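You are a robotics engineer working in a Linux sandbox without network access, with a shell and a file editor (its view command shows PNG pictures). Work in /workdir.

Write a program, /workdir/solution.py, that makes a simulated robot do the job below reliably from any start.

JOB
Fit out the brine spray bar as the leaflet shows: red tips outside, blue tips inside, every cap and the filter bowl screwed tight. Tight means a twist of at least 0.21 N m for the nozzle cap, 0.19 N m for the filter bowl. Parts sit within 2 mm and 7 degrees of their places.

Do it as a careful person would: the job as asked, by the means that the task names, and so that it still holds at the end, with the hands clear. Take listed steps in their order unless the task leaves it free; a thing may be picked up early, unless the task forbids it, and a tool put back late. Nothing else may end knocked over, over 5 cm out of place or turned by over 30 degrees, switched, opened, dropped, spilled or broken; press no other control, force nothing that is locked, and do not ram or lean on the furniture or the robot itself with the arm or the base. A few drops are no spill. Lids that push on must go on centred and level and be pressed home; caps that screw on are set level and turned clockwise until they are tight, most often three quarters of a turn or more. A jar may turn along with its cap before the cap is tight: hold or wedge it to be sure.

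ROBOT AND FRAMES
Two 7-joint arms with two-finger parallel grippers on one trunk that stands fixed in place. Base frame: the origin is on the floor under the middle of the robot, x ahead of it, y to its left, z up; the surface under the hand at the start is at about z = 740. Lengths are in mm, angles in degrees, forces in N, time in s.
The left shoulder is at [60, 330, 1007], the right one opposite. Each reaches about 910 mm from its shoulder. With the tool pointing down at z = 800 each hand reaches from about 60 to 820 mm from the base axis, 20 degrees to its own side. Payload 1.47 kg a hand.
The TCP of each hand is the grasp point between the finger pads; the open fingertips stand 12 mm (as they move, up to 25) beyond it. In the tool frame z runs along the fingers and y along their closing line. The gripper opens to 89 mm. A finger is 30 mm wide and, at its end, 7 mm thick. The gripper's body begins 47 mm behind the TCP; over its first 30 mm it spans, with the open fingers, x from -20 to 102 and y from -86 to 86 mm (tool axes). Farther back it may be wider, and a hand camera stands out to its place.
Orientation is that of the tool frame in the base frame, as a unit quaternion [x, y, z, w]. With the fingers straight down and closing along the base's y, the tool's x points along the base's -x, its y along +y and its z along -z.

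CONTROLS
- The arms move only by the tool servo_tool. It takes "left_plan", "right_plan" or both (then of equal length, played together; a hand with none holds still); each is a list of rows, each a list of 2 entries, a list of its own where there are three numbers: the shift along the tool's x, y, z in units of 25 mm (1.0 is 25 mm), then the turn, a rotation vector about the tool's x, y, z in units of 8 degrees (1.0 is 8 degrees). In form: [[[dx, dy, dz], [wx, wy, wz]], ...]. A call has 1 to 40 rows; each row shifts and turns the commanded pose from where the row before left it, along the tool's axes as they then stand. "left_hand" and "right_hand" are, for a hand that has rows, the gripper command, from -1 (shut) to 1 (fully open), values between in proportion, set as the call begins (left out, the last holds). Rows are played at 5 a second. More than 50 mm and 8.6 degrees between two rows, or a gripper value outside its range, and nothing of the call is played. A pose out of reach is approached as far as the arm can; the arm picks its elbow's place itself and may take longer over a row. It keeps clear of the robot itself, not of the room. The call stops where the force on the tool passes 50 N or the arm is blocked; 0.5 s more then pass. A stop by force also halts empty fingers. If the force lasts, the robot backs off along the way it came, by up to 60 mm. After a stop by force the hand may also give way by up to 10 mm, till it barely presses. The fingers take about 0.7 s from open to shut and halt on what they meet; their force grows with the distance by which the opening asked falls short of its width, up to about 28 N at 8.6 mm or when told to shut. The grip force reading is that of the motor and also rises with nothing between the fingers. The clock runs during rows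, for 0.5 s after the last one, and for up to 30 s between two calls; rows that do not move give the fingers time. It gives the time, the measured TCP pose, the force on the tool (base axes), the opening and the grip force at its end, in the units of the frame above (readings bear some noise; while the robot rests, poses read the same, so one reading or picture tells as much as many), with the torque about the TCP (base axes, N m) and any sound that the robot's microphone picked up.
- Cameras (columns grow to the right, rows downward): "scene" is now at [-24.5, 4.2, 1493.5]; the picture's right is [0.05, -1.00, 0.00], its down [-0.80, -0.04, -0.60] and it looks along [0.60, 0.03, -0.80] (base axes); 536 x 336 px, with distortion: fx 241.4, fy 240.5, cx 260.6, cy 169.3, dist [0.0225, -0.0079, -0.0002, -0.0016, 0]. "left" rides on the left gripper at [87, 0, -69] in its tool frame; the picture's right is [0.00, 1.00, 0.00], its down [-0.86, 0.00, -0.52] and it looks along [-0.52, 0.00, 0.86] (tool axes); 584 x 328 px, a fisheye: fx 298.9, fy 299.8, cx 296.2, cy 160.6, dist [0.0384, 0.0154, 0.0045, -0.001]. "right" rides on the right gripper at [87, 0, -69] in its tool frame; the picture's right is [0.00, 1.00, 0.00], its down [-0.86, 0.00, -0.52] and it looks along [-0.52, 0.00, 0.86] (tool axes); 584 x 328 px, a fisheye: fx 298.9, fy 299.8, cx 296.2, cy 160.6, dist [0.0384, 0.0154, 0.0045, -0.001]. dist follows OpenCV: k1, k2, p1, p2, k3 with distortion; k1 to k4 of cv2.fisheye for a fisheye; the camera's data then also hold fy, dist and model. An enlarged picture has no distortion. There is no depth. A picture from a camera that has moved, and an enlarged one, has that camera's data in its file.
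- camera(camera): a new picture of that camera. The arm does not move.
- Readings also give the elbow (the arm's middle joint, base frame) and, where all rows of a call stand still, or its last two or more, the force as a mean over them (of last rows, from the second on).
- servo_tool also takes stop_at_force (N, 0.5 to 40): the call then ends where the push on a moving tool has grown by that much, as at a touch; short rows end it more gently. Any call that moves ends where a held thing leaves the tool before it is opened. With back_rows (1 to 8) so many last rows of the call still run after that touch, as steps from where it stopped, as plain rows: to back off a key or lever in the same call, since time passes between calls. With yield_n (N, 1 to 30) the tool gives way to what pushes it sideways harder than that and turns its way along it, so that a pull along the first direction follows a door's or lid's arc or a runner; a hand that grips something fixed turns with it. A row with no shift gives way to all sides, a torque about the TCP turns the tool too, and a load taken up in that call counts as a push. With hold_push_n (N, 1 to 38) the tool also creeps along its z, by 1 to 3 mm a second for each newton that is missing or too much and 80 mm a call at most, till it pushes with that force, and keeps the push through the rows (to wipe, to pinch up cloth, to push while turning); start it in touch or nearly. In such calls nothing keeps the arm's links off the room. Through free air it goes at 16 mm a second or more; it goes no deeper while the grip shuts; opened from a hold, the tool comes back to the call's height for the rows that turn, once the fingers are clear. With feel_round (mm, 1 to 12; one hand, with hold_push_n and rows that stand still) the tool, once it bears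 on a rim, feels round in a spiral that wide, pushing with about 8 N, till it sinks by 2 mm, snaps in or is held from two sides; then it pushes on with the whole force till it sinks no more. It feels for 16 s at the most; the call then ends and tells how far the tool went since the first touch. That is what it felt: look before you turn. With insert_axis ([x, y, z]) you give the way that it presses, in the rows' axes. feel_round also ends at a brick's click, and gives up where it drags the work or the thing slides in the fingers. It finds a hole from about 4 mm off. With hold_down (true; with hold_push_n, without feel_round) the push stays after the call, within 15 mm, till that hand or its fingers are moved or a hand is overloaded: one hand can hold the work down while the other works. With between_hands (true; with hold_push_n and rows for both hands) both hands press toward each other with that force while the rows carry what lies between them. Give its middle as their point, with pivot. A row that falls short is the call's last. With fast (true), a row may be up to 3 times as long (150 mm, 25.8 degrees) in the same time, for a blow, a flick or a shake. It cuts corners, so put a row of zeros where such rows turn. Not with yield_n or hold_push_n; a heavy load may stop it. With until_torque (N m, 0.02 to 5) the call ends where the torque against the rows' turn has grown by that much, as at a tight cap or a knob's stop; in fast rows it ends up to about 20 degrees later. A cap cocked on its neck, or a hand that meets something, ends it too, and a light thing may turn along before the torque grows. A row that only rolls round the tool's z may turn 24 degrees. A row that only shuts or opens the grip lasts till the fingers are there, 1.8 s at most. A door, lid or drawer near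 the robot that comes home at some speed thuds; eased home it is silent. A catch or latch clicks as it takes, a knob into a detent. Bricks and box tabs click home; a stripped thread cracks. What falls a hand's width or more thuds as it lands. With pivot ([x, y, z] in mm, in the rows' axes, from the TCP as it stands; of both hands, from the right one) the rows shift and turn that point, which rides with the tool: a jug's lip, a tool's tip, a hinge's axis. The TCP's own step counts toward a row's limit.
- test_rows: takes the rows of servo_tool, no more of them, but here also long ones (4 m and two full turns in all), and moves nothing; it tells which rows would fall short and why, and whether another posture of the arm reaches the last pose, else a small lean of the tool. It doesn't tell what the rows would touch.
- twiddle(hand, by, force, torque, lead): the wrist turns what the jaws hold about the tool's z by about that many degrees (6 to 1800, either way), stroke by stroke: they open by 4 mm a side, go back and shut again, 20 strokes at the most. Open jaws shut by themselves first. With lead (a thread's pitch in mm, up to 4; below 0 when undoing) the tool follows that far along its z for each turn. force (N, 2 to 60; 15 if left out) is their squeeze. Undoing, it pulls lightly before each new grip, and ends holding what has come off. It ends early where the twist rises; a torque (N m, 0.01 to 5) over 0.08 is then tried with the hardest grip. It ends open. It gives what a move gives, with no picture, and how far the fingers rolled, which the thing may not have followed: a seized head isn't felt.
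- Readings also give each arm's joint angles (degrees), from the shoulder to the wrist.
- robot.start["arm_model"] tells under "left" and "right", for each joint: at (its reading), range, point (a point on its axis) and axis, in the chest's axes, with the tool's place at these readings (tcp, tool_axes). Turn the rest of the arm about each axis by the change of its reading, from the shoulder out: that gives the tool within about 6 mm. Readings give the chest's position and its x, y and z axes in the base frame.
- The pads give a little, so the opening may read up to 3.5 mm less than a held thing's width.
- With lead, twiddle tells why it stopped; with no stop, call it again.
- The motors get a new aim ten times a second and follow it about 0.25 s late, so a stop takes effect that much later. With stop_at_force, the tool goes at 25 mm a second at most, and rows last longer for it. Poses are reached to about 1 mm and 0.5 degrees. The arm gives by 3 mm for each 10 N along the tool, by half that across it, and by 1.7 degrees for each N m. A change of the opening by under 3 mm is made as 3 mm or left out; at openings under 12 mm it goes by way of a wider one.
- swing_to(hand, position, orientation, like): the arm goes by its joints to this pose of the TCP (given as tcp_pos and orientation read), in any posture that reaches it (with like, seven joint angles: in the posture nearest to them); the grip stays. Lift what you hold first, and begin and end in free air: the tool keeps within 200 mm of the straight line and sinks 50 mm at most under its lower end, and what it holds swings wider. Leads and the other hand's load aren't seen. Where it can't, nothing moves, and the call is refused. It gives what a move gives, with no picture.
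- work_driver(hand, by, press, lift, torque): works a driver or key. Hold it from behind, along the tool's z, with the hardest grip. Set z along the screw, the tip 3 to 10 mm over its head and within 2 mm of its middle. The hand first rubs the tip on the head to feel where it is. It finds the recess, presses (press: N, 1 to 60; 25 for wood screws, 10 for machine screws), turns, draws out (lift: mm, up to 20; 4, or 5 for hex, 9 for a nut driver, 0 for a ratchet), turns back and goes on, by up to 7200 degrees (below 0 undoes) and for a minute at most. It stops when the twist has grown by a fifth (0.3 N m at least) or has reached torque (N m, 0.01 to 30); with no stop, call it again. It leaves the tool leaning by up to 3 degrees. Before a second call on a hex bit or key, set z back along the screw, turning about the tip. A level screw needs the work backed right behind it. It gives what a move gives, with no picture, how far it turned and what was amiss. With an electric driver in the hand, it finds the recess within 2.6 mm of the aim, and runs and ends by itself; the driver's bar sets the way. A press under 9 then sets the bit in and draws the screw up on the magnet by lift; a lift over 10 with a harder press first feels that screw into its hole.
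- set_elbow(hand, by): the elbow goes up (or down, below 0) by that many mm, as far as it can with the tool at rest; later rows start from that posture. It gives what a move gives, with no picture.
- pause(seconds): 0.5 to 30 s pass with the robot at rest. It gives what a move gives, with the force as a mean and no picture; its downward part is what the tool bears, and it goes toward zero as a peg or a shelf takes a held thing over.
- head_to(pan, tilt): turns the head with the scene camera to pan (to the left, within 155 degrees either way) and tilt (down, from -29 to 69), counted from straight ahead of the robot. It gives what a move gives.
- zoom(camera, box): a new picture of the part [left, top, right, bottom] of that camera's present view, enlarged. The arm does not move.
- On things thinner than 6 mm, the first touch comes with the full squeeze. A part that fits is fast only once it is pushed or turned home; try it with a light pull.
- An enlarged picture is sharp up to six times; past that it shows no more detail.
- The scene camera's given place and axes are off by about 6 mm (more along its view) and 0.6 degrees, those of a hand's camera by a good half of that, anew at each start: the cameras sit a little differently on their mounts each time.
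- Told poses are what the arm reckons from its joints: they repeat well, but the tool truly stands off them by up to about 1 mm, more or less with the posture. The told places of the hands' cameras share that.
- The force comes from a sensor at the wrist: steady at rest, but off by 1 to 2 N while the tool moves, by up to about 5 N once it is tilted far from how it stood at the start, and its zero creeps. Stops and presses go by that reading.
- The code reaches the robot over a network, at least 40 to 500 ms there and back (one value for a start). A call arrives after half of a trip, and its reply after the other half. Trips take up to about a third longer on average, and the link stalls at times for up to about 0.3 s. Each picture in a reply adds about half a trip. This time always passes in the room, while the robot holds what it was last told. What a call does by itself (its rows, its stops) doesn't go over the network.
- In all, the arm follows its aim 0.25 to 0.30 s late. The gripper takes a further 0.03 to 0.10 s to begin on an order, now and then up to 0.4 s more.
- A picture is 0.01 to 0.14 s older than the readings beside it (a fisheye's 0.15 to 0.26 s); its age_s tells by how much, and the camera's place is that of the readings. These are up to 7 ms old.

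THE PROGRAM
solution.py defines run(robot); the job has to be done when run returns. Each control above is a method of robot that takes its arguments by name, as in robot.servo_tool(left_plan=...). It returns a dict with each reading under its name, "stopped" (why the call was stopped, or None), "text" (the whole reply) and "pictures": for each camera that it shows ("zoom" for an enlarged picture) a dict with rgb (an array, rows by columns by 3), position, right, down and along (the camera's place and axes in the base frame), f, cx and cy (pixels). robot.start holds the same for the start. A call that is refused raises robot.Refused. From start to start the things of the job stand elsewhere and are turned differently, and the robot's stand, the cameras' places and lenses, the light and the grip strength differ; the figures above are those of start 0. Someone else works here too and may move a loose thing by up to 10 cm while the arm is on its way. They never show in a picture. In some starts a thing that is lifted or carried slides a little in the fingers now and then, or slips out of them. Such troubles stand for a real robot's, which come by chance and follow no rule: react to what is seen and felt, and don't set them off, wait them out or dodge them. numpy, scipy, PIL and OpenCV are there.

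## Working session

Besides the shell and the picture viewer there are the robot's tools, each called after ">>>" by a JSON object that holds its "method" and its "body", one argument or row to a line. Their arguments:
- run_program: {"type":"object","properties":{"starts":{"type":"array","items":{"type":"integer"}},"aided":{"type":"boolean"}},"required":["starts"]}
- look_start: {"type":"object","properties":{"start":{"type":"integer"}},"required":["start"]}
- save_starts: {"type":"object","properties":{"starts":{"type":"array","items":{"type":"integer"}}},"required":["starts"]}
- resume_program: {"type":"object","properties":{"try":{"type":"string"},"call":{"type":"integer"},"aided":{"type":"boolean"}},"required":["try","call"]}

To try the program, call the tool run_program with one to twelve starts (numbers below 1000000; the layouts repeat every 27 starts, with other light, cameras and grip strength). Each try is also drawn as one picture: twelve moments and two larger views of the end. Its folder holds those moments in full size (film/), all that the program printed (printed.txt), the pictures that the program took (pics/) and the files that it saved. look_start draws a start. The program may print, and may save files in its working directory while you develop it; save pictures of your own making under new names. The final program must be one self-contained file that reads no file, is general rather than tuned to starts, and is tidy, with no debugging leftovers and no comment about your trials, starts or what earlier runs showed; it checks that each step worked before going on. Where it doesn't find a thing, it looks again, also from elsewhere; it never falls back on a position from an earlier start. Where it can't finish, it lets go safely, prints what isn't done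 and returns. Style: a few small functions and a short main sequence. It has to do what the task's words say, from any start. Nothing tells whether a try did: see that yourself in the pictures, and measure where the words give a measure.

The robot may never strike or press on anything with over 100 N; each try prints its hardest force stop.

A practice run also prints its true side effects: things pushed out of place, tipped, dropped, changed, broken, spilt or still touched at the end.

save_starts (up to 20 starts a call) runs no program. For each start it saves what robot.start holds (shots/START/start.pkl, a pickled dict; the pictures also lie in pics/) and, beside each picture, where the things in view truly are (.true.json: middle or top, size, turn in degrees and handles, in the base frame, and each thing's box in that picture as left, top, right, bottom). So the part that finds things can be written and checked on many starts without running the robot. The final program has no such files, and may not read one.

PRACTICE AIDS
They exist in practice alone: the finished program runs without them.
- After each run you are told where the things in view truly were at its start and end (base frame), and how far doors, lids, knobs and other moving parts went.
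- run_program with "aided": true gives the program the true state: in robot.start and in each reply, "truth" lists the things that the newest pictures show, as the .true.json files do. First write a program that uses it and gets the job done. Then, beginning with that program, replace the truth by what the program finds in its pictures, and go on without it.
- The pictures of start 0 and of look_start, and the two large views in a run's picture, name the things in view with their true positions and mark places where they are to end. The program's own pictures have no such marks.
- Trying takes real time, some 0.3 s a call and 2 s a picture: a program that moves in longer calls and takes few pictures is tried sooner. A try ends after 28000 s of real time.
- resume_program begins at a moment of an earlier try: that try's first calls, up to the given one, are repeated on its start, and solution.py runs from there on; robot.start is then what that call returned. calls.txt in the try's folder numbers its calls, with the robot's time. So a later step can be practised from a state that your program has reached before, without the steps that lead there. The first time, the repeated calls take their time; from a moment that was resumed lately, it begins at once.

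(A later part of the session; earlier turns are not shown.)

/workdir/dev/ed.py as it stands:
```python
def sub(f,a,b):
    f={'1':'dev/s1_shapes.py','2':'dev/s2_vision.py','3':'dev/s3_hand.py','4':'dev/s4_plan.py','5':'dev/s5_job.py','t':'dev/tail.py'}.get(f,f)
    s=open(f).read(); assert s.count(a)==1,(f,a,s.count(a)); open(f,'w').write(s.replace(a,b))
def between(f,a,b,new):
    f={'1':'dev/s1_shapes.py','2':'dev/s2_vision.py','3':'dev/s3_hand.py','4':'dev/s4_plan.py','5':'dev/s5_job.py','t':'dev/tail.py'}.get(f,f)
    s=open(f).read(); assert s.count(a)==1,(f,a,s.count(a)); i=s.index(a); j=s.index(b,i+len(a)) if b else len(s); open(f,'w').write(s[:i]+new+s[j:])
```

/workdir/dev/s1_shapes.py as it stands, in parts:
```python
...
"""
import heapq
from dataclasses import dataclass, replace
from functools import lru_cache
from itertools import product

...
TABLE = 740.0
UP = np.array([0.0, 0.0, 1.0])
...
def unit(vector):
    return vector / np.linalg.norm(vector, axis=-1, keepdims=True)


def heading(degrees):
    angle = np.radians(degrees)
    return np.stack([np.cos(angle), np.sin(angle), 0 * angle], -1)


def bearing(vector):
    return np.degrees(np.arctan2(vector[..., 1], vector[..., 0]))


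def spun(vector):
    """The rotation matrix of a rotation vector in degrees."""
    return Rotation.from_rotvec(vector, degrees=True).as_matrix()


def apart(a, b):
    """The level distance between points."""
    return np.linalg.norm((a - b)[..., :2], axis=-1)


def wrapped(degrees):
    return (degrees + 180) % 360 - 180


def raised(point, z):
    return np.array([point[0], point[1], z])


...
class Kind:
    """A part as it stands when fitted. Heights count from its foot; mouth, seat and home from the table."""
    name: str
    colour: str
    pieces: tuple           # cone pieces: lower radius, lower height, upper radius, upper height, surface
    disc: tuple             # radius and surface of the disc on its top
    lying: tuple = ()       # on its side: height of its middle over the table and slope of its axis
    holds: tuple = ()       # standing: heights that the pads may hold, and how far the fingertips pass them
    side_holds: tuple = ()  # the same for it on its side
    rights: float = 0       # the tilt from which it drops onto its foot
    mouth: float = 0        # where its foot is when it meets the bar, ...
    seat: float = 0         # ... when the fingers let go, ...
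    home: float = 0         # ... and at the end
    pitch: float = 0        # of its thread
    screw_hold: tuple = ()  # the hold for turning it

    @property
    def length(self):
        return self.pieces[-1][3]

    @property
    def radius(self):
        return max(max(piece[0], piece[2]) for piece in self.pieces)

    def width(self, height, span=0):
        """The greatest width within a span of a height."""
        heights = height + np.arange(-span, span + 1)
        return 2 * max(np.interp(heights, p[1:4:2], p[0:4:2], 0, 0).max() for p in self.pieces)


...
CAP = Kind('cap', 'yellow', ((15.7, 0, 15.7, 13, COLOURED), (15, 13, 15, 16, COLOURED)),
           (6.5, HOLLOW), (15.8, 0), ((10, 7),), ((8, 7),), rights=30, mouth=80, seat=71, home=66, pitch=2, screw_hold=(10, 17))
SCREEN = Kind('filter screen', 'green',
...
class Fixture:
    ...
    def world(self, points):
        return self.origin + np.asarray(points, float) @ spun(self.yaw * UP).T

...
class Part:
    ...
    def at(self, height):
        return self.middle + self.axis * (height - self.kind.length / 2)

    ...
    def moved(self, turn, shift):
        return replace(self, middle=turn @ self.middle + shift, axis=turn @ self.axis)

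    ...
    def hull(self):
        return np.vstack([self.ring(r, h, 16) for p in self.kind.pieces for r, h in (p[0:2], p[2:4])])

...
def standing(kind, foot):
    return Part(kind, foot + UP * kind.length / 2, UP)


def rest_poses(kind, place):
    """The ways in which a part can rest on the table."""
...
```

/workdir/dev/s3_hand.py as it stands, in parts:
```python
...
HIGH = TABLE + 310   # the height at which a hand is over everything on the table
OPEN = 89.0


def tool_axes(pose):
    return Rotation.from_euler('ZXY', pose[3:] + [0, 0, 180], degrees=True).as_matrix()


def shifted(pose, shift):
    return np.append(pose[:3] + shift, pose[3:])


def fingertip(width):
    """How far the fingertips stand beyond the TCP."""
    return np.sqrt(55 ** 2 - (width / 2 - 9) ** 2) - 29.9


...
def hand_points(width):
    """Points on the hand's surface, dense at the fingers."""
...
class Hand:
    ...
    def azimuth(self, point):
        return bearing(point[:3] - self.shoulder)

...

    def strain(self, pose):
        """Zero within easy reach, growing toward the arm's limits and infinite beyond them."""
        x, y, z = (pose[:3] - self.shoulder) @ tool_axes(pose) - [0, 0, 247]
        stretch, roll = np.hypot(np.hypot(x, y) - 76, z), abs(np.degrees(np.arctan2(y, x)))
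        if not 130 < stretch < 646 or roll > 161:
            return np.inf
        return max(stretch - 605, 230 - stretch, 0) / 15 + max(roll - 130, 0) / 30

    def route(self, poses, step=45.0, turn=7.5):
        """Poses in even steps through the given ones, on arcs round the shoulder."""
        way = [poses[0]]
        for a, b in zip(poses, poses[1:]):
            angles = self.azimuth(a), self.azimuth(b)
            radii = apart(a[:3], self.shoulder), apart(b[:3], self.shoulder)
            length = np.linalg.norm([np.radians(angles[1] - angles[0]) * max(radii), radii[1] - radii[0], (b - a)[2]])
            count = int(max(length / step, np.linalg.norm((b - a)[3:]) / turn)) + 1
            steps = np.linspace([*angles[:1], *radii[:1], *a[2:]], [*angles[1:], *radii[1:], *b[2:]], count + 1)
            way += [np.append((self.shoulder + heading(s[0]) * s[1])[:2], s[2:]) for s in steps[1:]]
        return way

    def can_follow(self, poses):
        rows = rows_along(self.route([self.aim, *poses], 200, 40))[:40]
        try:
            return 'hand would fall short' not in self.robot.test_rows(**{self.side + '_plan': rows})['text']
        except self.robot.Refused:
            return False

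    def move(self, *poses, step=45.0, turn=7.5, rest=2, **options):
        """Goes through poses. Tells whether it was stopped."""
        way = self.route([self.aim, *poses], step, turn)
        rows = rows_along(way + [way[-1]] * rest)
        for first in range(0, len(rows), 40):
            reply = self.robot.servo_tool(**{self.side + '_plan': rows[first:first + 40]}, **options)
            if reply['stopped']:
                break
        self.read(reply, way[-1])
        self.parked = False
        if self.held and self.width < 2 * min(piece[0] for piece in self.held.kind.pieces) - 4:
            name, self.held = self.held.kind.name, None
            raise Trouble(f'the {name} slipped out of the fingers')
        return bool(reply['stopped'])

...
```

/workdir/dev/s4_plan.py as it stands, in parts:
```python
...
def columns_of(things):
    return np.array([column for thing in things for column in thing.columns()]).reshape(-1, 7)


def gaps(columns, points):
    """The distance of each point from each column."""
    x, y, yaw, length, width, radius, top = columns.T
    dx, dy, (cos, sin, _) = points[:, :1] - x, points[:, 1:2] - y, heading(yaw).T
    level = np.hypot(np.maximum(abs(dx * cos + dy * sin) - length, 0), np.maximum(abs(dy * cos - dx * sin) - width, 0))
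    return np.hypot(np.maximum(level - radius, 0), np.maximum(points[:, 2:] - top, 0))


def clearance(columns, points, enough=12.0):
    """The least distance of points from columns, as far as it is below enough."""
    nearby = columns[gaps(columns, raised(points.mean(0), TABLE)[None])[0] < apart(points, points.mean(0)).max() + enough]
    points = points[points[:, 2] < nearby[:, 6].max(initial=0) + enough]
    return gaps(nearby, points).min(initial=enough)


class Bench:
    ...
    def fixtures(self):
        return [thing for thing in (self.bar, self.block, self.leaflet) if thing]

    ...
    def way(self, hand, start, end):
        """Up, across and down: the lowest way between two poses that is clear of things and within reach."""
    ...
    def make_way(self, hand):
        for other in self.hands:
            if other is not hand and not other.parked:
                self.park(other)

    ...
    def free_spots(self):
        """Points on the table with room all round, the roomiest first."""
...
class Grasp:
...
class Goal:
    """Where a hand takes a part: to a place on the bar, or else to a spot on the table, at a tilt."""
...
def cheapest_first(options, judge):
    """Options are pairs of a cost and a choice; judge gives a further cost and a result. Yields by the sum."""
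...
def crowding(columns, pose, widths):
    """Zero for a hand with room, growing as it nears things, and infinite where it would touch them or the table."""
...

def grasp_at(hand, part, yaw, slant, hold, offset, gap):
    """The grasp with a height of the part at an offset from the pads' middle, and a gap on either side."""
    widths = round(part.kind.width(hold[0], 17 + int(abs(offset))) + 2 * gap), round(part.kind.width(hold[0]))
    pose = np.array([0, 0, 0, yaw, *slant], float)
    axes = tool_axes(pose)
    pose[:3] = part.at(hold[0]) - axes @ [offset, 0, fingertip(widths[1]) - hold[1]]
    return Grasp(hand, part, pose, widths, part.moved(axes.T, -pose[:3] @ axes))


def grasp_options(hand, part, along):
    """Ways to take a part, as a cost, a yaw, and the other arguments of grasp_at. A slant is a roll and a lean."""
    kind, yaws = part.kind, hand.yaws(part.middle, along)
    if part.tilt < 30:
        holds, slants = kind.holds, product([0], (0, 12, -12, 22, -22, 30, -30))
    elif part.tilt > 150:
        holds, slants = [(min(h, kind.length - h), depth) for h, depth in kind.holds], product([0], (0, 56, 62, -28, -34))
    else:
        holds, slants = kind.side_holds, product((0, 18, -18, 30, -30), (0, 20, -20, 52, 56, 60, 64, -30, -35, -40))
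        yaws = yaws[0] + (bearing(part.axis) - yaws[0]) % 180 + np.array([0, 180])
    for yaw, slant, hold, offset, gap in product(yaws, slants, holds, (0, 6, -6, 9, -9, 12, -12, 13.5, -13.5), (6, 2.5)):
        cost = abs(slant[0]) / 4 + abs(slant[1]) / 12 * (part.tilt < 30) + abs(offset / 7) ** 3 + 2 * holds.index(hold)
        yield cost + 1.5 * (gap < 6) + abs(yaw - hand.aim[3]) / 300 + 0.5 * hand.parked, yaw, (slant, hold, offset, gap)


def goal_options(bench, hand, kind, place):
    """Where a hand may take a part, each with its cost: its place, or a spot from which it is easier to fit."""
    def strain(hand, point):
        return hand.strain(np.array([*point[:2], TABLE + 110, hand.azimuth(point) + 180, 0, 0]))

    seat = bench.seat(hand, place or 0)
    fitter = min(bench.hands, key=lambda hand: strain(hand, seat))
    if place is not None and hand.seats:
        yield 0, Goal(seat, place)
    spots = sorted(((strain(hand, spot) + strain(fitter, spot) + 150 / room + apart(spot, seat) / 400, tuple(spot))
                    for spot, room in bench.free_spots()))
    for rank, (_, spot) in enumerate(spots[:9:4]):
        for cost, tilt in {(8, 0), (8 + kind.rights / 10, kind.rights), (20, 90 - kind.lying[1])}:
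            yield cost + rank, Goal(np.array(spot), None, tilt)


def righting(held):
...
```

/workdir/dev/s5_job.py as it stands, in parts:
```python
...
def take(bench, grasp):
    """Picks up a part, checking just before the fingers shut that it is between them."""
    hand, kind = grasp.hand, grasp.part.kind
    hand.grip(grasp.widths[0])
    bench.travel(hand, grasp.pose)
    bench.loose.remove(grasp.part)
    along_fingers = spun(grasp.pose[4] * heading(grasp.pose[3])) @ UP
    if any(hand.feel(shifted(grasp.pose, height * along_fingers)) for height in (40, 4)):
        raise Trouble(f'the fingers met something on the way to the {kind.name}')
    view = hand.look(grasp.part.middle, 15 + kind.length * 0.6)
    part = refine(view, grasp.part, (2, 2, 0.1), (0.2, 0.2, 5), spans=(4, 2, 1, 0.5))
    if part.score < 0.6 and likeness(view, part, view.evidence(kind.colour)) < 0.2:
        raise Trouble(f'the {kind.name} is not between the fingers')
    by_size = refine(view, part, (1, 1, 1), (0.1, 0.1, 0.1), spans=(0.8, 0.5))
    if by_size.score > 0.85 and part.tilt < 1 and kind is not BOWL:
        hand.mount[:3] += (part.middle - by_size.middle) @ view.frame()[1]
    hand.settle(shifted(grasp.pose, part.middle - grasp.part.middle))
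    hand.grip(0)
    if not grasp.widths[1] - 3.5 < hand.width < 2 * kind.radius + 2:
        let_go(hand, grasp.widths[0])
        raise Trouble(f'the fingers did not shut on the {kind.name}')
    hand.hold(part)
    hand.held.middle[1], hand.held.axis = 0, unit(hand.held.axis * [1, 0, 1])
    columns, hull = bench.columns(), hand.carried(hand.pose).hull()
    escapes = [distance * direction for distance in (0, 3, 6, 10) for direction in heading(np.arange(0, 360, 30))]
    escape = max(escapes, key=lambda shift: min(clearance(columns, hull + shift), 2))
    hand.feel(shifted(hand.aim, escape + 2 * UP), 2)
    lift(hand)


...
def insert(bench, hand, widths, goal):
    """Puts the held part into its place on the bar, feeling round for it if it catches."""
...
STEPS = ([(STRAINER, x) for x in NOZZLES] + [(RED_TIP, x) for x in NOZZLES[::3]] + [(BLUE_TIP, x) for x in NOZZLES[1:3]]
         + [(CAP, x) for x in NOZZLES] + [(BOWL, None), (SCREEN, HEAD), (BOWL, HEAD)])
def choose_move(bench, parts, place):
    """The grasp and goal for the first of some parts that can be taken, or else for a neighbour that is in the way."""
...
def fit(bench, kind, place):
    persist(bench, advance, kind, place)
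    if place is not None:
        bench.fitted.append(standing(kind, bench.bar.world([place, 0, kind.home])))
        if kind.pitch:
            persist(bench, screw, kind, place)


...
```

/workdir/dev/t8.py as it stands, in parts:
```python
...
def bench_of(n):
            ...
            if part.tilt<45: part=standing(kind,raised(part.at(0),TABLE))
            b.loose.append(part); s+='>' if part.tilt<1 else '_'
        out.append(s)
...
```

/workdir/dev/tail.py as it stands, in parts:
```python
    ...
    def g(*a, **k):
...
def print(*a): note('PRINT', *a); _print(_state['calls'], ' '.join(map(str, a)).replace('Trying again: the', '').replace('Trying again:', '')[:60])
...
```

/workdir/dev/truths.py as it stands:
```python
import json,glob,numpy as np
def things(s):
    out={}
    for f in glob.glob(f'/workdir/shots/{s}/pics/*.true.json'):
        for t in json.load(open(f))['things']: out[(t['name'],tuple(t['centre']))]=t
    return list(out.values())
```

```bash
cd /workdir; cp -r dev /tmp/dev_ctx5; cat > /tmp/e.py <<'EOF'
import sys; sys.path.insert(0,'dev')
from ed import *
sub('1', """    rights: float = 0       # the tilt from which it drops onto its foot
""", """    rights: float = 0       # the tilt from which it drops onto its foot
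    topples: float = 30     # the slope of its axis from which it drops onto its side
""")
sub('1', "rights=30, mouth=80", "rights=30, topples=15, mouth=80")
sub('1', """    def width(self, height, span=0):
        \"\"\"The greatest width within a span of a height.\"\"\"
        heights = height + np.arange(-span, span + 1)
        return 2 * max(np.interp(heights, p[1:4:2], p[0:4:2], 0, 0).max() for p in self.pieces)
""", """    @property
    def thinnest(self):
        return min(self.length, *(2 * piece[0] for piece in self.pieces))

    def width(self, height):
        return 2 * max(np.interp(height, p[1:4:2], p[0:4:2], 0, 0) for p in self.pieces)
""")
between('3', "    def strain(self, pose):", "    def route(", '''    def stretch(self, pose):
        """How far the wrist is from the shoulder, and how far it is rolled."""
        x, y, z = (pose[:3] - self.shoulder) @ tool_axes(pose) - [0, 0, 247]
        return np.hypot(np.hypot(x, y) - 76, z), abs(np.degrees(np.arctan2(y, x)))

    def strain(self, pose):
        """Zero within easy reach, growing toward the arm's limits and infinite beyond them."""
        stretch, roll = self.stretch(pose)
        if not 130 < stretch < REACH or roll > 161:
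            return np.inf
        across = -self.sign * self.azimuth(pose)
        return max(stretch - 605, 230 - stretch, 0) / 15 + max(roll - 130, 0) / 30 + max(across - 40, 0) / 2

    def within_reach(self, pose):
        """Draws a pose in that would straighten the arm, since the elbow does not come back from there."""
        return shifted(pose, -heading(self.azimuth(pose)) * max(self.stretch(pose)[0] - REACH, 0))

''')
sub('3', "OPEN = 89.0\n", "OPEN = 89.0          # between the open fingers\nREACH = 646.0        # from the shoulder to the wrist\n")
sub('3', "        way = self.route([self.aim, *poses], step, turn)\n", "        way = [self.aim, *map(self.within_reach, self.route([self.aim, *poses], step, turn)[1:])]\n")
sub('3', "self.width < 2 * min(piece[0] for piece in self.held.kind.pieces) - 4", "self.width < self.held.kind.thinnest - 4")
between('4', "def grasp_at(", None, '''def grasp_at(hand, part, yaw, slant, hold, offset, gap):
    """The grasp with a height of the part at an offset from the pads' middle, and a gap on either side."""
    kind, pose = part.kind, np.array([0, 0, 0, yaw, *slant], float)
    axes = tool_axes(pose)
    skew = abs(part.axis @ axes[:, 1])
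    extent = skew * kind.length + np.sqrt(1 - skew ** 2) * 2 * kind.radius
    widths = round(min(extent + 2 * gap, OPEN)), round(kind.thinnest if skew > 0.3 else kind.width(hold[0]))
    pose[:3] = part.at(hold[0]) - axes @ [offset, 0, fingertip(widths[1]) - hold[1]]
    return Grasp(hand, part, pose, widths, part.moved(axes.T, -pose[:3] @ axes))


def grasp_options(hand, part, along):
    """Ways to take a part, as a cost, a yaw, and the other arguments of grasp_at. A slant is a roll and a lean."""
    kind, yaws = part.kind, hand.yaws(part.middle, along)
    if part.tilt < 30:
        ways = product([0], yaws, product([0], (0, 12, -12, 22, -22, 30, -30)), enumerate(kind.holds))
    elif part.tilt > 150:
        ways = product([0], yaws[::2], product([0], (0, 20, -20, 30, -30, 40, -36, 50)), [(0, (1, max(6, kind.length / 5)))])
    else:
        yaws = yaws[0] + np.sort((bearing(part.axis) + np.arange(0, 360, 22.5) - yaws[0]) % 360)
        square = abs(heading(yaws + 90) @ part.axis) < 0.1
        slants = product((0, 18, -18, 30, -30), (0, 20, -20, 52, 56, 60, 64, -30, -35, -40))
        ways = chain(product([0], yaws[square], slants, enumerate(kind.side_holds)),
                     product([15], yaws[~square], product([0], (0, 15, -15)), [(0, (kind.length / 2, kind.lying[0] / 2 + 1))]))
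    for (cost, yaw, slant, (rank, hold)), offset, gap in product(ways, (0, 6, -6, 9, -9, 12, -12, 13.5, -13.5), (6, 2.5)):
        cost += abs(slant[0]) / 4 + abs(slant[1]) / 12 * (part.tilt < 30) + abs(offset / 7) ** 3 + 2 * rank
        yield cost + 1.5 * (gap < 6) + abs(yaw - hand.aim[3]) / 300 + 0.5 * hand.parked, (hand, yaw, (slant, hold, offset, gap))


def goal_options(bench, hand, part, place):
    """Where a hand may take a part, each with its cost: its place, or a spot from which it is easier to fit."""
    def strain(hand, point):
        return hand.strain(np.array([*point[:2], TABLE + 110, hand.azimuth(point) + 180, 0, 0]))

    seat = bench.seat(hand, place or 0)
    fitter = min(bench.hands, key=lambda hand: strain(hand, seat))
    if place is not None and hand.seats:
        yield 0, Goal(seat, place)
    spots = sorted(((strain(hand, spot) + strain(fitter, spot) + 150 / room + apart(spot, seat) / 400, tuple(spot))
                    for spot, room in bench.free_spots()))
    for rank, (_, spot) in enumerate(spots[:9:4]):
        for tilt in {0, part.kind.rights, 90 * (part.tilt > 30)}:
            yield 8 + tilt / 9 + rank, Goal(np.array(spot), None, tilt)


def righting(held):
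    """The lean of the hand at which a held part is upright."""
    return np.degrees(np.arctan2(held.axis[0], -held.axis[2]))


def slant_for(held, goal):
    """The roll and lean of the hand that give a held part a goal's tilt; None if there are none."""
    if goal.tilt == 90:
        slopes = {lean: abs(held.moved(spun([0, lean + 180, 0]), 0).tilt - 90) for lean in range(-40, 61, 4)}
        return min(((0, lean) for lean in slopes if slopes[lean] < held.kind.topples), key=np.linalg.norm, default=None)
    roll, lean = np.degrees(np.arcsin(held.axis[1])), righting(held) - np.clip(righting(held), -goal.tilt, goal.tilt)
    return (roll, lean) if abs(roll) < 12 and abs(lean) < (66 if goal.place is None else 38) else None


def setting(hand, held, widths, goal, columns):
    """The cost of the best pose that has a held part at a goal, and that pose."""
    slant = slant_for(held, goal)
    if slant is None:
        return np.inf, None
    axes = tool_axes(np.array([0, 0, 0, 0, *slant]))
    part, fingers = held.moved(axes, 0), (hand_points(widths[1]) @ axes[2]).min() - 1.5
    foot = part.hull()[:, 2].min()
    base = raised(part.middle, np.clip(fingers, foot - 8 * (goal.tilt == 90), foot)) if goal.place is None else part.at(-part.kind.seat)
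    poses = [np.array([*goal.spot - spun(yaw * UP) @ base, yaw, *slant]) for yaw in hand.yaws(goal.spot, 0)[::2]]
    options = [(hand.strain(shifted(pose, 35 * UP)) + abs(pose[3] - hand.aim[3]) / 300, pose) for pose in poses]
    return next(cheapest_first(options, lambda pose: (crowding(columns, pose, widths), pose)), (np.inf, None))


def choose_grasp(bench, part, place):
    """The best grasp and goal for getting a part to its place, or onto a free spot; None if there is none."""
    columns, settings, refusals = bench.columns(without=part), {}, Counter()

    @lru_cache(maxsize=None)
    def taking(hand, yaw, style):
        grasp = grasp_at(hand, part, yaw, *style)
        cost = hand.strain(shifted(grasp.pose, 110 * UP))
        if cost < np.inf:
            sight = np.linspace(part.middle + UP * 5, grasp.pose[:3] + tool_axes(grasp.pose) @ hand.eye, 20)[2:]
            cost += crowding(columns, grasp.pose, grasp.widths) + 3 * (clearance(columns, sight) < 2)
        return cost, grasp

    def judge(choice):
        (hand, yaw, style), goal = choice
        key = style, goal, 30 < part.tilt < 150 and round(yaw - bearing(part.axis)) % 360
        if refusals[goal] > 5 or settings.get(key, (0,))[0] == np.inf or taking(hand, yaw, style)[0] == np.inf:
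            return np.inf, None
        cost, grasp = taking(hand, yaw, style)
        if key not in settings:
            settings[key] = setting(hand, grasp.held, grasp.widths, goal, columns)
        return cost + settings[key][0], (grasp, goal, settings[key][1])

    options = [(cost + further, (way, goal)) for hand in bench.hands if hand.mount.any()
               for (cost, way), (further, goal)
               in product(grasp_options(hand, part, bench.bar.yaw), goal_options(bench, hand, part, place))]
    for _, (grasp, goal, end) in cheapest_first(options, judge):
        hand = grasp.hand
        if refusals[goal] <= 5:
            bench.make_way(hand)
            if hand.can_follow([*bench.way(hand, hand.aim, grasp.pose), grasp.pose, *bench.way(hand, grasp.pose, end), end]):
                return grasp, goal
            refusals[goal] += 1
''')
sub('1', "from itertools import product", "from itertools import chain, product")
sub('1', "import heapq\n", "import heapq\nfrom collections import Counter\n")
sub('5', "hand.width < 2 * kind.radius + 2:", "hand.width < grasp.widths[0] - 2:")
sub('5', """    hand.held.middle[1], hand.held.axis = 0, unit(hand.held.axis * [1, 0, 1])
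""", """    if abs(hand.held.axis[1]) < 0.5:
        hand.held.middle[1], hand.held.axis = 0, unit(hand.held.axis * [1, 0, 1])
""")
EOF
python3 /tmp/e.py; cat > dev/t10.py <<'EOF'
# Monte Carlo of dropped parts
import sys; sys.path.insert(0,'dev')
from t8 import *
def collides(b,p):
    H=p.hull(); loc=lambda f:(H-f.origin)@spun(f.yaw*UP)
    for f in b.fixtures():
        L=loc(f)
        for x0,x1,y0,y1,z0,z1 in f.boxes:
            if x1-x0==y1-y0: 
                if ((np.hypot(L[:,0]-(x0+x1)/2,L[:,1]-(y0+y1)/2)<(x1-x0)/2)&(L[:,2]>z0-1)).any(): return True
            elif ((L[:,0]>x0)&(L[:,0]<x1)&(L[:,1]>y0)&(L[:,1]<y1)&(L[:,2]>z0-1)&(L[:,2]<z1)).any(): return True
    return bool(b.loose) and gaps(columns_of(b.loose),np.vstack([H,p.middle])).min()<.5
def settle_(part):
    k=part.kind
    if part.tilt<45: return standing(k,raised(part.at(0),TABLE))
    h,s=k.lying; return Part(k,raised(part.middle,TABLE+h),heading(bearing(part.axis))*np.cos(np.radians(s))+UP*np.sin(np.radians(s)))
def case(seed):
    rng=np.random.default_rng(seed)
    while True:
        n=int(rng.integers(20)); b=bench_of(n)
        if not b.block.origin[0]: continue
        step=int(rng.choice([0,1,2,3,4,5,6,7,8,9,10,11,13,14])); part=None
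        for kind,place in STEPS[:step+1]:
            ps=[p for p in b.loose if p.kind is kind]
            if place is None: continue
            part=min(ps,key=lambda p:p.middle@heading(b.bar.yaw)) if ps else None
            if part: b.loose.remove(part)
            if (kind,place)!=STEPS[step]: b.fitted.append(standing(kind,b.bar.world([place,0,kind.home])))
        if not part: continue
        for _ in range(50):
            f=np.clip(rng.uniform(-.3,1.1),0,1); xy=part.middle+f*(b.bar.world([place,0,0])-part.middle)+rng.normal(0,15+20*f,3)
            R=rest_poses(kind,xy); r=rng.random(); p=R[1] if r<.3 else R[0] if r<.4 else R[rng.integers(2,len(R))]
            if not collides(b,p): b.loose.append(p); return n,b,p,kind,place
def solve(b,part,kind,place):
    s=''
    for _ in range(6):
        try: g,goal=choose_move(b,[part],place)
        except Trouble: return s+' NO'
        s+=f' {"" if g.part is part else "N"}{g.hand.side[0]}(r{g.pose[4]:.0f}l{g.pose[5]:.0f},x{g.held.middle[0]:.0f},k{abs(g.held.axis[1]):.1f})'
        if goal.place is not None: return s
        pose=setting(g.hand,g.held,g.widths,goal,b.columns(without=g.part))[1]; b.loose.remove(g.part); new=g.held.moved(tool_axes(pose),pose[:3]); s+=f'>{new.tilt:.0f}'
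        new=settle_(new); b.loose.append(new)
        if g.part is part: part=new
    return s+' LOOP NO'
if __name__=='__main__':
    for seed in (range(int(sys.argv[1]),int(sys.argv[2])) if len(sys.argv)==3 else map(int,sys.argv[2:])):
        n,b,p,kind,place=case(seed); t=time.time(); loc=((p.middle-b.bar.origin)@spun(b.bar.yaw*UP))[:2].round()
        print(seed,n,kind.name,f't{p.tilt:.0f} b{(bearing(p.axis)-b.bar.yaw)%360:.0f}',loc,solve(b,p,kind,place),f'{time.time()-t:.0f}s',flush=True)
EOF
export OMP_NUM_THREADS=1 OPENBLAS_NUM_THREADS=1; (timeout 550 python3 dev/t10.py 0 60 > /tmp/mc1.txt 2>&1 &  timeout 550 python3 dev/t10.py 100 160 > /tmp/mc2.txt 2>&1; wait); wc -l /tmp/mc?.txt; head -30 /tmp/mc1.txt; grep NO /tmp/mc?.txt
```

```text
  35 /tmp/mc1.txt
  74 /tmp/mc2.txt
 109 total
0 17 cap t90 b270 [-195. -166.]  r(r0l52,x-6,k0.0) 3s
1 9 blue tip t96 b180 [301.  12.]  NO 2s
2 16 strainer t85 b75 [ 227. -206.]  r(r0l-20,x-3,k0.0)>0 r(r0l0,x0,k0.0) 1s
3 16 strainer t85 b300 [-84.  68.]  l(r0l0,x13,k0.0)>85 r(r0l60,x-7,k0.0) 2s
4 14 filter bowl t0 b90 [117. -41.]  l(r0l-12,x-5,k0.0) 2s
5 13 cap t0 b90 [347. -24.]  NO 5s
6 8 blue tip t0 b90 [ 485. -147.]  r(r0l0,x0,k0.0) 0s
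7 18 cap t90 b90 [-183.   56.]  l(r0l0,x-6,k0.0)>30 l(r0l0,x0,k0.0) 1s
8 14 red tip t180 b270 [116. -20.]  Nl(r0l0,x-9,k0.0)>0 l(r0l-20,x-11,k0.0)>120 l(r0l64,x-11,k0.0) 10s
/workdir/dev/s4_plan.py:160: RuntimeWarning: invalid value encountered in sqrt
  extent = skew * kind.length + np.sqrt(1 - skew ** 2) * 2 * kind.radius
Traceback (most recent call last):
  File "/workdir/dev/t10.py", line 48, in <module>
    print(seed,n,kind.name,f't{p.tilt:.0f} b{(bearing(p.axis)-b.bar.yaw)%360:.0f}',loc,solve(b,p,kind,place),f'{time.time()-t:.0f}s',flush=True)
                                                                                       ~~~~~^^^^^^^^^^^^^^^^
  File "/workdir/dev/t10.py", line 37, in solve
    try: g,goal=choose_move(b,[part],place)
                ~~~~~~~~~~~^^^^^^^^^^^^^^^^
  File "/workdir/dev/s5_job.py", line 269, in choose_move
    move = choose_grasp(bench, part, target)
  File "/workdir/dev/s4_plan.py", line 254, in choose_grasp
    for _, (grasp, goal, end) in cheapest_first(options, judge):
                                 ~~~~~~~~~~~~~~^^^^^^^^^^^^^^^^
  File "/workdir/dev/s4_plan.py", line 141, in cheapest_first
    further, result = judge(choice)
                      ~~~~~^^^^^^^^
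  File "/workdir/dev/s4_plan.py", line 244, in judge
    if refusals[goal] > 5 or settings.get(key, (0,))[0] == np.inf or taking(hand, yaw, style)[0] == np.inf:
                                                                     ~~~~~~^^^^^^^^^^^^^^^^^^
  File "/workdir/dev/s4_plan.py", line 234, in taking
/tmp/mc1.txt:1 9 blue tip t96 b180 [301.  12.]  NO 2s
/tmp/mc1.txt:5 13 cap t0 b90 [347. -24.]  NO 5s
/tmp/mc2.txt:115 5 blue tip t96 b210 [288. -19.]  NO 2s
/tmp/mc2.txt:136 19 strainer t85 b240 [ 80. -20.]  Nl(r0l0,x-6,k0.0)>0 NO 4s
/tmp/mc2.txt:143 18 red tip t96 b90 [318.   2.]  NO 1s
```

```bash
cd /workdir; cat > /tmp/e.py <<'EOF'
import sys; sys.path.insert(0,'dev')
from ed import *
sub('4', """    skew = abs(part.axis @ axes[:, 1])
    extent = skew * kind.length + np.sqrt(1 - skew ** 2) * 2 * kind.radius
""", """    x, skew, z = abs(part.axis @ axes)
    extent = skew * kind.length + np.hypot(x, z) * 2 * kind.radius
""")
EOF
python3 /tmp/e.py; export OMP_NUM_THREADS=1 OPENBLAS_NUM_THREADS=1; (timeout 550 python3 dev/t10.py 0 130 > /tmp/mc1.txt 2>&1 &  timeout 550 python3 dev/t10.py 130 260 > /tmp/mc2.txt 2>&1; wait); wc -l /tmp/mc?.txt; grep -h NO /tmp/mc?.txt; echo; grep -h "t180" /tmp/mc1.txt | head -20;  grep -hE "k(0.[3-9]|1.0)" /tmp/mc?.txt | head
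```

```text
  111 /tmp/mc1.txt
   48 /tmp/mc2.txt
  159 total
1 9 blue tip t96 b180 [301.  12.]  NO 2s
5 13 cap t0 b90 [347. -24.]  NO 5s
16 10 blue tip t180 b270 [279.  -4.]  Nr(r0l0,x6,k0.0)>0 NO 12s
18 17 red tip t96 b285 [392.  10.]  NO 1s
19 11 red tip t96 b75 [356.  14.]  NO 1s
24 7 red tip t96 b30 [467.  23.]  r(r0l0,x4,k0.0)>96 r(r0l0,x4,k0.0)>96 r(r0l0,x4,k0.0)>96 r(r0l0,x4,k0.0)>96 r(r0l0,x4,k0.0)>96 r(r0l0,x4,k0.0)>96 LOOP NO 7s
38 4 blue tip t96 b120 [ 91. -19.]  Nr(r0l-12,x-5,k0.0)>0 NO 9s
54 6 strainer t85 b195 [250.   2.]  NO 1s
68 9 blue tip t96 b135 [187.  35.]  Nr(r0l12,x-6,k0.0)>0 NO 4s
70 7 red tip t180 b270 [397.  28.]  r(r0l-20,x-6,k0.0)>120 r(r0l0,x4,k0.0)>96 r(r0l0,x4,k0.0)>96 r(r0l0,x4,k0.0)>96 r(r0l0,x4,k0.0)>96 r(r0l0,x4,k0.0)>96 LOOP NO 10s
74 3 filter screen t90 b60 [-31.  11.]  NO 3s
77 1 cap t0 b90 [338.  11.]  NO 5s
96 16 cap t180 b270 [284. -18.]  NO 3s
136 19 strainer t85 b240 [ 80. -20.]  Nl(r0l0,x-6,k0.0)>0 NO 4s
143 18 red tip t96 b90 [318.   2.]  NO 1s
154 6 cap t90 b75 [78. 37.]  NO 2s
157 0 strainer t85 b225 [255. -10.]  NO 2s
164 11 strainer t85 b270 [ 31. -27.]  NO 2s

8 14 red tip t180 b270 [116. -20.]  Nl(r0l0,x-9,k0.0)>0 l(r0l-20,x-11,k0.0)>120 l(r0l64,x-11,k0.0) 10s
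10 15 filter bowl t180 b270 [-43.  62.]  l(r0l-20,x11,k0.0)>120 l(r0l60,x6,k0.0) 2s
15 18 cap t180 b270 [176. -35.]  r(r0l-20,x-7,k0.0)>104 r(r0l52,x-6,k0.0) 5s
16 10 blue tip t180 b270 [279.  -4.]  Nr(r0l0,x6,k0.0)>0 NO 12s
20 17 strainer t180 b270 [214. -77.]  r(r0l20,x-4,k0.0)>120 r(r0l64,x-7,k0.0) 2s
25 10 strainer t180 b270 [-7. 83.]  l(r0l50,x-10,k0.0)>118 l(r0l0,x22,k0.0)>85 r(r0l-20,x-3,k0.0)>0 r(r0l0,x0,k0.0) 7s
27 0 cap t180 b270 [ -56. -195.]  l(r0l-20,x2,k0.0)>104 l(r0l52,x-6,k0.0) 1s
35 2 red tip t180 b270 [265. -83.]  r(r0l50,x-6,k0.0)>118 r(r0l0,x4,k0.0)>96 r(r0l52,x-9,k0.0)>25 l(r0l0,x0,k0.0) 4s
43 10 cap t180 b270 [  71. -220.]  l(r0l50,x-11,k0.0)>102 l(r0l64,x-6,k0.0) 3s
48 2 red tip t180 b270 [407. -19.]  r(r0l-20,x-6,k0.0)>116 r(r0l64,x-11,k0.0) 3s
49 0 red tip t180 b270 [ 344. -100.]  r(r0l40,x-5,k0.0)>120 r(r0l0,x4,k0.0)>96 r(r0l64,x-11,k0.0) 3s
51 7 filter bowl t180 b270 [ 213. -107.]  r(r0l20,x-11,k0.0)>120 r(r0l-20,x3,k0.0)>114 r(r0l56,x-3,k0.0) 9s
56 7 cap t180 b270 [176. -48.]  r(r0l-36,x4,k0.0)>104 r(r0l0,x-6,k0.0)>30 r(r0l0,x0,k0.0) 3s
58 10 red tip t180 b270 [166. -79.]  l(r0l20,x3,k0.0)>120 l(r0l64,x-11,k0.0) 6s
59 15 cap t180 b270 [70. 57.]  r(r0l50,x-11,k0.0)>102 r(r0l-30,x0,k0.0)>104 r(r0l52,x-9,k0.0) 7s
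65 3 strainer t180 b270 [-35.  21.]  l(r0l20,x9,k0.0)>120 l(r0l64,x-7,k0.0) 5s
70 7 red tip t180 b270 [397.  28.]  r(r0l-20,x-6,k0.0)>120 r(r0l0,x4,k0.0)>96 r(r0l0,x4,k0.0)>96 r(r0l0,x4,k0.0)>96 r(r0l0,x4,k0.0)>96 r(r0l0,x4,k0.0)>96 LOOP NO 10s
78 14 red tip t180 b270 [431.  74.]  r(r0l30,x-4,k0.0)>118 r(r0l64,x-11,k0.0) 2s
80 18 cap t180 b270 [ 195. -132.]  r(r0l-36,x4,k0.0)>104 r(r0l52,x-6,k0.0) 2s
83 14 red tip t180 b270 [149. -58.]  r(r0l30,x-4,k0.0)>118 r(r0l64,x-11,k0.0) 2s
32 17 strainer t85 b360 [160. -57.]  r(r0l0,x6,k0.9)>85 r(r0l-20,x-3,k0.0)>0 r(r0l0,x0,k0.0) 3s
34 1 strainer t85 b120 [58. 98.]  l(r0l0,x-13,k0.9)>85 l(r0l0,x13,k0.0)>85 l(r0l-20,x-3,k0.0)>0 l(r0l0,x0,k0.0) 3s
36 7 strainer t85 b45 [173. -33.]  r(r0l0,x-9,k0.7)>85 r(r0l-20,x-3,k0.0)>0 r(r0l0,x0,k0.0) 3s
40 11 cap t90 b345 [237. -38.]  r(r0l15,x9,k0.7)>79 r(r0l-35,x0,k0.0)>30 r(r0l0,x0,k0.0) 5s
44 13 strainer t85 b135 [ 16. 157.]  l(r0l0,x-6,k0.4)>85 l(r0l64,x-7,k0.0) 2s
57 1 cap t90 b105 [-47. -17.]  l(r0l0,x12,k0.7)>90 l(r0l52,x-6,k0.0) 3s
62 8 cap t90 b165 [ 27. -38.]  l(r0l0,x-9,k0.9)>90 l(r0l52,x-6,k0.0) 3s
85 14 strainer t85 b105 [-55. -30.]  l(r0l0,x6,k0.7)>85 r(r0l64,x-7,k0.0) 2s
89 17 cap t90 b360 [  2. -56.]  l(r0l-15,x0,k1.0)>90 l(r0l-30,x-0,k0.0)>30 l(r0l0,x0,k0.0) 4s
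131 9 cap t90 b345 [ -1. -49.]  r(r0l-15,x-6,k0.9)>84 r(r0l52,x-6,k0.0) 3s
```

```bash
cd /workdir; cat > /tmp/e.py <<'EOF'
import sys; sys.path.insert(0,'dev')
from ed import *
between('4', "def setting(hand, held, widths, goal, columns):", "def choose_grasp(", '''def setting(hand, held, widths, goal, columns):
    """The cost of the best pose that has a held part at a goal, and that pose."""
    slant = slant_for(held, goal)
    if slant is None:
        return np.inf, None
    axes, options = tool_axes(np.array([0, 0, 0, 0, *slant])), []
    part, fingers = held.moved(axes, 0), (hand_points(widths[1]) @ axes[2]).min() - 1.5
    foot, lying = part.hull()[:, 2].min(), goal.tilt == 90
    base = raised(part.middle, np.clip(fingers, foot - 8 * lying, foot)) if goal.place is None else part.at(-part.kind.seat)
    for yaw in hand.yaws(goal.spot, 0)[::2]:
        pose = np.array([*goal.spot - spun(yaw * UP) @ base, yaw, *slant])
        # A lying part is easiest to take with its top toward the shoulder.
        awkward = lying * abs(wrapped(yaw + bearing(part.axis) - hand.azimuth(pose) - 180)) / 60
        options.append((hand.strain(shifted(pose, 35 * UP)) + abs(yaw - hand.aim[3]) / 300 + awkward, pose))
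    return next(cheapest_first(options, lambda pose: (crowding(columns, pose, widths), pose)), (np.inf, None))


''')
sub('4', "yield 8 + tilt / 9 + rank", "yield 8 + tilt / 7 + rank")
EOF
python3 /tmp/e.py; export OMP_NUM_THREADS=1 OPENBLAS_NUM_THREADS=1; (timeout 550 python3 dev/t10.py - 24 70 25 35 49 51 56 59 34 32 36 89 > /tmp/mc1.txt 2>&1 &  timeout 550 python3 dev/t8.py 0 1 2 3 4 5 6 7 8 9 10 11 12 13 14 15 16 17 18 19 > /tmp/mc2.txt 2>&1; wait); cat /tmp/mc1.txt /tmp/mc2.txt
```

```text
24 7 red tip t96 b30 [467.  23.]  r(r0l0,x-4,k0.0)>96 r(r0l52,x-9,k0.0)>25 r(r0l0,x0,k0.0) 3s
70 7 red tip t180 b270 [397.  28.]  r(r0l-20,x-6,k0.0)>120 r(r0l0,x-2,k0.0)>96 r(r0l0,x4,k0.0)>96 r(r0l64,x-11,k0.0) 9s
25 10 strainer t180 b270 [-7. 83.]  l(r0l50,x-10,k0.0)>118 r(r0l-30,x1,k0.0)>0 r(r0l0,x0,k0.0) 10s
35 2 red tip t180 b270 [265. -83.]  r(r0l50,x-6,k0.0)>118 r(r0l64,x-11,k0.0) 4s
49 0 red tip t180 b270 [ 344. -100.]  r(r0l50,x-6,k0.0)>118 r(r0l64,x-11,k0.0) 2s
51 7 filter bowl t180 b270 [ 213. -107.]  r(r0l30,x-17,k0.0)>118 r(r0l64,x5,k0.0) 2s
56 7 cap t180 b270 [176. -48.]  r(r0l-36,x4,k0.0)>104 r(r0l0,x-6,k0.0)>30 r(r0l0,x0,k0.0) 4s
59 15 cap t180 b270 [70. 57.]  r(r0l50,x-11,k0.0)>102 r(r0l52,x-6,k0.0) 5s
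34 1 strainer t85 b120 [58. 98.]  l(r0l0,x-13,k0.9)>85 l(r0l0,x13,k0.0)>85 r(r0l64,x-7,k0.0) 4s
32 17 strainer t85 b360 [160. -57.]  r(r0l0,x6,k0.9)>85 r(r0l64,x-7,k0.0) 3s
36 7 strainer t85 b45 [173. -33.]  r(r0l0,x-9,k0.7)>85 r(r0l64,x-7,k0.0) 3s
89 17 cap t90 b360 [  2. -56.]  l(r0l15,x0,k1.0)>90 l(r0l52,x-6,k0.0) 4s
0 st st st st(r0l0,x-14) re re bl bl ca ca ca ca fi(r0l-30,x-9)> fi(r0l12,x-2) fi 21s
1 st st st st re re bl bl ca ca(r0l0,x6) ca ca fi(r0l-30,x-3)> fi(r0l0,x-6) fi 13s
2 st st st st re re bl(r0l0,x6) bl ca ca(r0l-12,x6) ca ca fi(r0l-30,x-9)> fi(r0l0,x-6) fi 11s
3 st st st> st re re bl(r0l0,x6) bl ca ca ca ca fi(r0l-30,x-9)> fi(r0l0,x-6) fi 16s
4 st st st st re re bl(r0l0,x-6) bl(r0l0,x-9) ca ca ca ca(r0l-22,x10) fi(r0l64,x5)> fi fi 56s
5 st st st(r0l12,x3) st re re bl bl ca ca(r0l-12,x6) ca(r0l0,x6) ca fi(r-30l-35,x9)> fi fi 14s
6 st st(r0l12,x3) st st(r0l0,x6) re(r0l12,x-1) re bl ca(r0l12,x-6) ca ca ca fi(r0l52,x7)> fi(r0l30,x-6) fi 14s
7 st st st(r0l0,x6) st re re bl(r0l0,x-9) bl ca ca ca ca fi(r0l-30,x-9)> fi fi 15s
8 st st(r0l30,x6)> st st re(r0l12,x-1) re bl(r0l12,x-1) bl ca(r0l-12,x6) ca(r0l12,x-6) ca ca fi(r0l-30,x-9)> fi fi 14s
9 st st st st re re bl(r0l12,x5) bl ca ca(r0l-12,x6) ca(r0l12,x-6) ca fi(r0l-30,x8)_(r0l0,x9)_(r0l0,x9)_(r0l0,x9)_ fi fi(r0l0,x9)_(r0l0,x9)_(r0l0,x9)_(r0l0,x9)_ 40s
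10 st st st st re re bl(r0l0,x6) bl(r0l0,x-6) ca(r0l-12,x6) ca(r0l0,x6) ca ca fi(r0l-20,x9)_(r0l64,x14)> fi fi 34s
11 st st st st re re bl bl ca ca ca ca fi(r0l52,x7)> fi fi 17s
12 no block
13 st st(r0l22,x7)> st st re re bl bl ca ca ca(r0l0,x-12) ca fi(r0l52,x7)> fi(r0l0,x-9) fi 23s
14 st st(r0l12,x3) st re re bl(r0l0,x-6) bl ca ca(r0l12,x-6) ca ca(r0l12,x-6) fi(r0l-35,x-9)> fi fi 11s
15 st st st st re re bl bl ca ca ca ca fi(r0l20,x-9)_(r0l64,x14)> fi fi 15s
16 st st(r0l-12,x-3) st(r0l12,x-3) st re(r0l0,x-6) re bl(r0l-12,x1) bl ca ca(r0l-12,x6) ca(r0l30,x-10) ca fi(r0l0,x-19)_(r0l-30,x-9)> fi(r0l0,x6) fi 19s
17 st st st(r0l0,x12) st re re bl bl ca ca ca(r0l0,x-12) ca fi(r0l52,x7)> fi fi 34s
18 st st st st re re bl bl ca ca ca ca fi(r0l60,x6)> fi(r0l0,x-6) fi 17s
19 st(r0l0,x6) st(r0l0,x-6) st st re re bl(r0l0,x-6) bl ca(r0l-12,x6) ca ca ca fi(r0l-30,x-9)> fi fi 35s
```

```bash
cd /workdir; python3 - <<'EOF'
import sys; sys.path.insert(0,'dev')
from ed import *
sub('dev/t8.py', "            b.loose.append(part); s+=", "            else: part=Part(kind,raised(part.middle,TABLE+kind.lying[0]),heading(bearing(part.axis))*np.cos(np.radians(kind.lying[1]))+UP*np.sin(np.radians(kind.lying[1])))\n            b.loose.append(part); s+=")
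EOF
export OMP_NUM_THREADS=1 OPENBLAS_NUM_THREADS=1; python3 dev/t8.py 9 10 15 16; for r in 023_start4 023_start8 023_start10 023_start11; do echo $r; grep -E "DROP|PRINT" runs/$r/log.txt | cut -c1-150 | sed 's/  */ /g' | head -14; done
```

```text
9 st st st st re re bl(r0l12,x5) bl ca ca(r0l-12,x6) ca(r0l12,x-6) ca fi(r0l-30,x8)_(r0l52,x7)> fi fi 19s
10 st st st st re re bl(r0l0,x6) bl(r0l0,x-6) ca(r0l-12,x6) ca(r0l0,x6) ca ca fi(r0l-20,x9)_(r0l64,x5)> fi fi 38s
15 st st st st re re bl bl ca ca ca ca fi(r0l20,x-9)_(r0l-30,x-9)> fi fi 14s
16 st st(r0l-12,x-3) st(r0l12,x-3) st re(r0l0,x-6) re bl(r0l-12,x1) bl ca ca(r0l-12,x6) ca(r0l30,x-10) ca fi(r0l0,x-19)_(r0l-30,x-9)> fi(r0l0,x6) fi 19s
023_start4
 166 306 DROP <strainer [417.74, -90.37, 869.86] t25.2 b50 s1.00> bar [109.8 -32. ]
 168 310 PRINT Trying again: drop strainer.
 278 565 PRINT Trying again: no way was found to take the strainer.
 294 626 PRINT Trying again: no way was found to take the strainer.
 311 695 PRINT Trying again: no way was found to take the strainer.
 327 754 PRINT Trying again: no way was found to take the strainer.
 343 818 PRINT Trying again: no way was found to take the strainer.
 359 876 PRINT Trying again: no way was found to take the strainer.
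 377 947 PRINT Trying again: no way was found to take the strainer.
 393 1008 PRINT Trying again: no way was found to take the strainer.
 409 1070 PRINT Trying again: no way was found to take the strainer.
 425 1129 PRINT Trying again: no way was found to take the strainer.
 441 1199 PRINT Trying again: no way was found to take the strainer.
 457 1258 PRINT Trying again: no way was found to take the strainer.
023_start8
 137 280 DROP <strainer [720.49, 84.21, 877.88] t44.7 b140 s1.00> bar [35.3 21. ]
 139 284 PRINT Trying again: drop strainer.
 159 342 PRINT Trying again: no way was found to take the strainer.
 250 520 PRINT Trying again: no way was found to take the strainer.
 273 594 PRINT Trying again: no way was found to take the strainer.
 287 635 PRINT Trying again: no way was found to take the strainer.
 305 688 PRINT Trying again: no way was found to take the strainer.
 324 740 PRINT Trying again: no way was found to take the strainer.
 351 830 PRINT Trying again: no way was found to take the strainer.
 367 874 PRINT Trying again: no way was found to take the strainer.
 405 987 DROP <strainer [529.8, 18.66, 860.51] t85.0 b120 s0.71> bar [ 100.7 -169.7]
 407 990 PRINT Trying again: drop strainer.
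 427 1039 PRINT Trying again: the strainer is no longer where it was.
 526 1233 DROP <red tip [695.57, -121.84, 864.11] t0.2 b158 s1.00> bar [241.3 -4. ]
023_start10
 176 311 DROP <strainer [475.23, 138.78, 869.29] t0.4 b121 s1.00> bar [81. 25.6]
 178 314 PRINT Trying again: drop strainer.
 279 487 DROP <strainer [354.65, 42.41, 861.33] t85.4 b-23 s0.34> bar [177.4 -95. ]
 281 490 PRINT Trying again: drop strainer.
 297 521 PRINT Trying again: no strainer was found.
 315 564 PRINT Trying again: no strainer was found.
 331 595 PRINT Trying again: no strainer was found.
 347 629 PRINT Trying again: no way was found to take the strainer.
 363 662 PRINT Trying again: no way was found to take the strainer.
 380 706 PRINT Trying again: no way was found to take the strainer.
 396 741 PRINT Trying again: no way was found to take the strainer.
 412 776 PRINT Trying again: no way was found to take the strainer.
 428 810 PRINT Trying again: no way was found to take the strainer.
 445 854 PRINT Trying again: no way was found to take the strainer.
023_start11
 174 314 DROP <strainer [589.69, -138.73, 869.03] t44.9 b96 s0.98> bar [308.4 40.1]
 176 317 PRINT Trying again: drop strainer.
 241 426 PRINT Trying again: the strainer is not between the fingers.
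 294 534 PRINT Trying again: no way was found to take the strainer.
 314 594 PRINT Trying again: no way was found to take the strainer.
 331 636 PRINT Trying again: no way was found to take the strainer.
 348 681 PRINT Trying again: no way was found to take the strainer.
 371 748 PRINT Trying again: no way was found to take the strainer.
 408 839 DROP <strainer [507.74, -304.25, 861.51] t84.8 b-34 s0.90> bar [474. -41.9]
 410 842 PRINT Trying again: drop strainer.
 484 983 DROP <red tip [599.0, 120.15, 863.7] t0.4 b-84 s0.97> bar [49.5 49.3]
 486 986 PRINT Trying again: drop red tip.
 622 1220 DROP <blue tip [460.44, -112.26, 863.81] t0.1 b-157 s0.98> bar [282. -89.2]
 624 1223 PRINT Trying again: drop blue tip.
```

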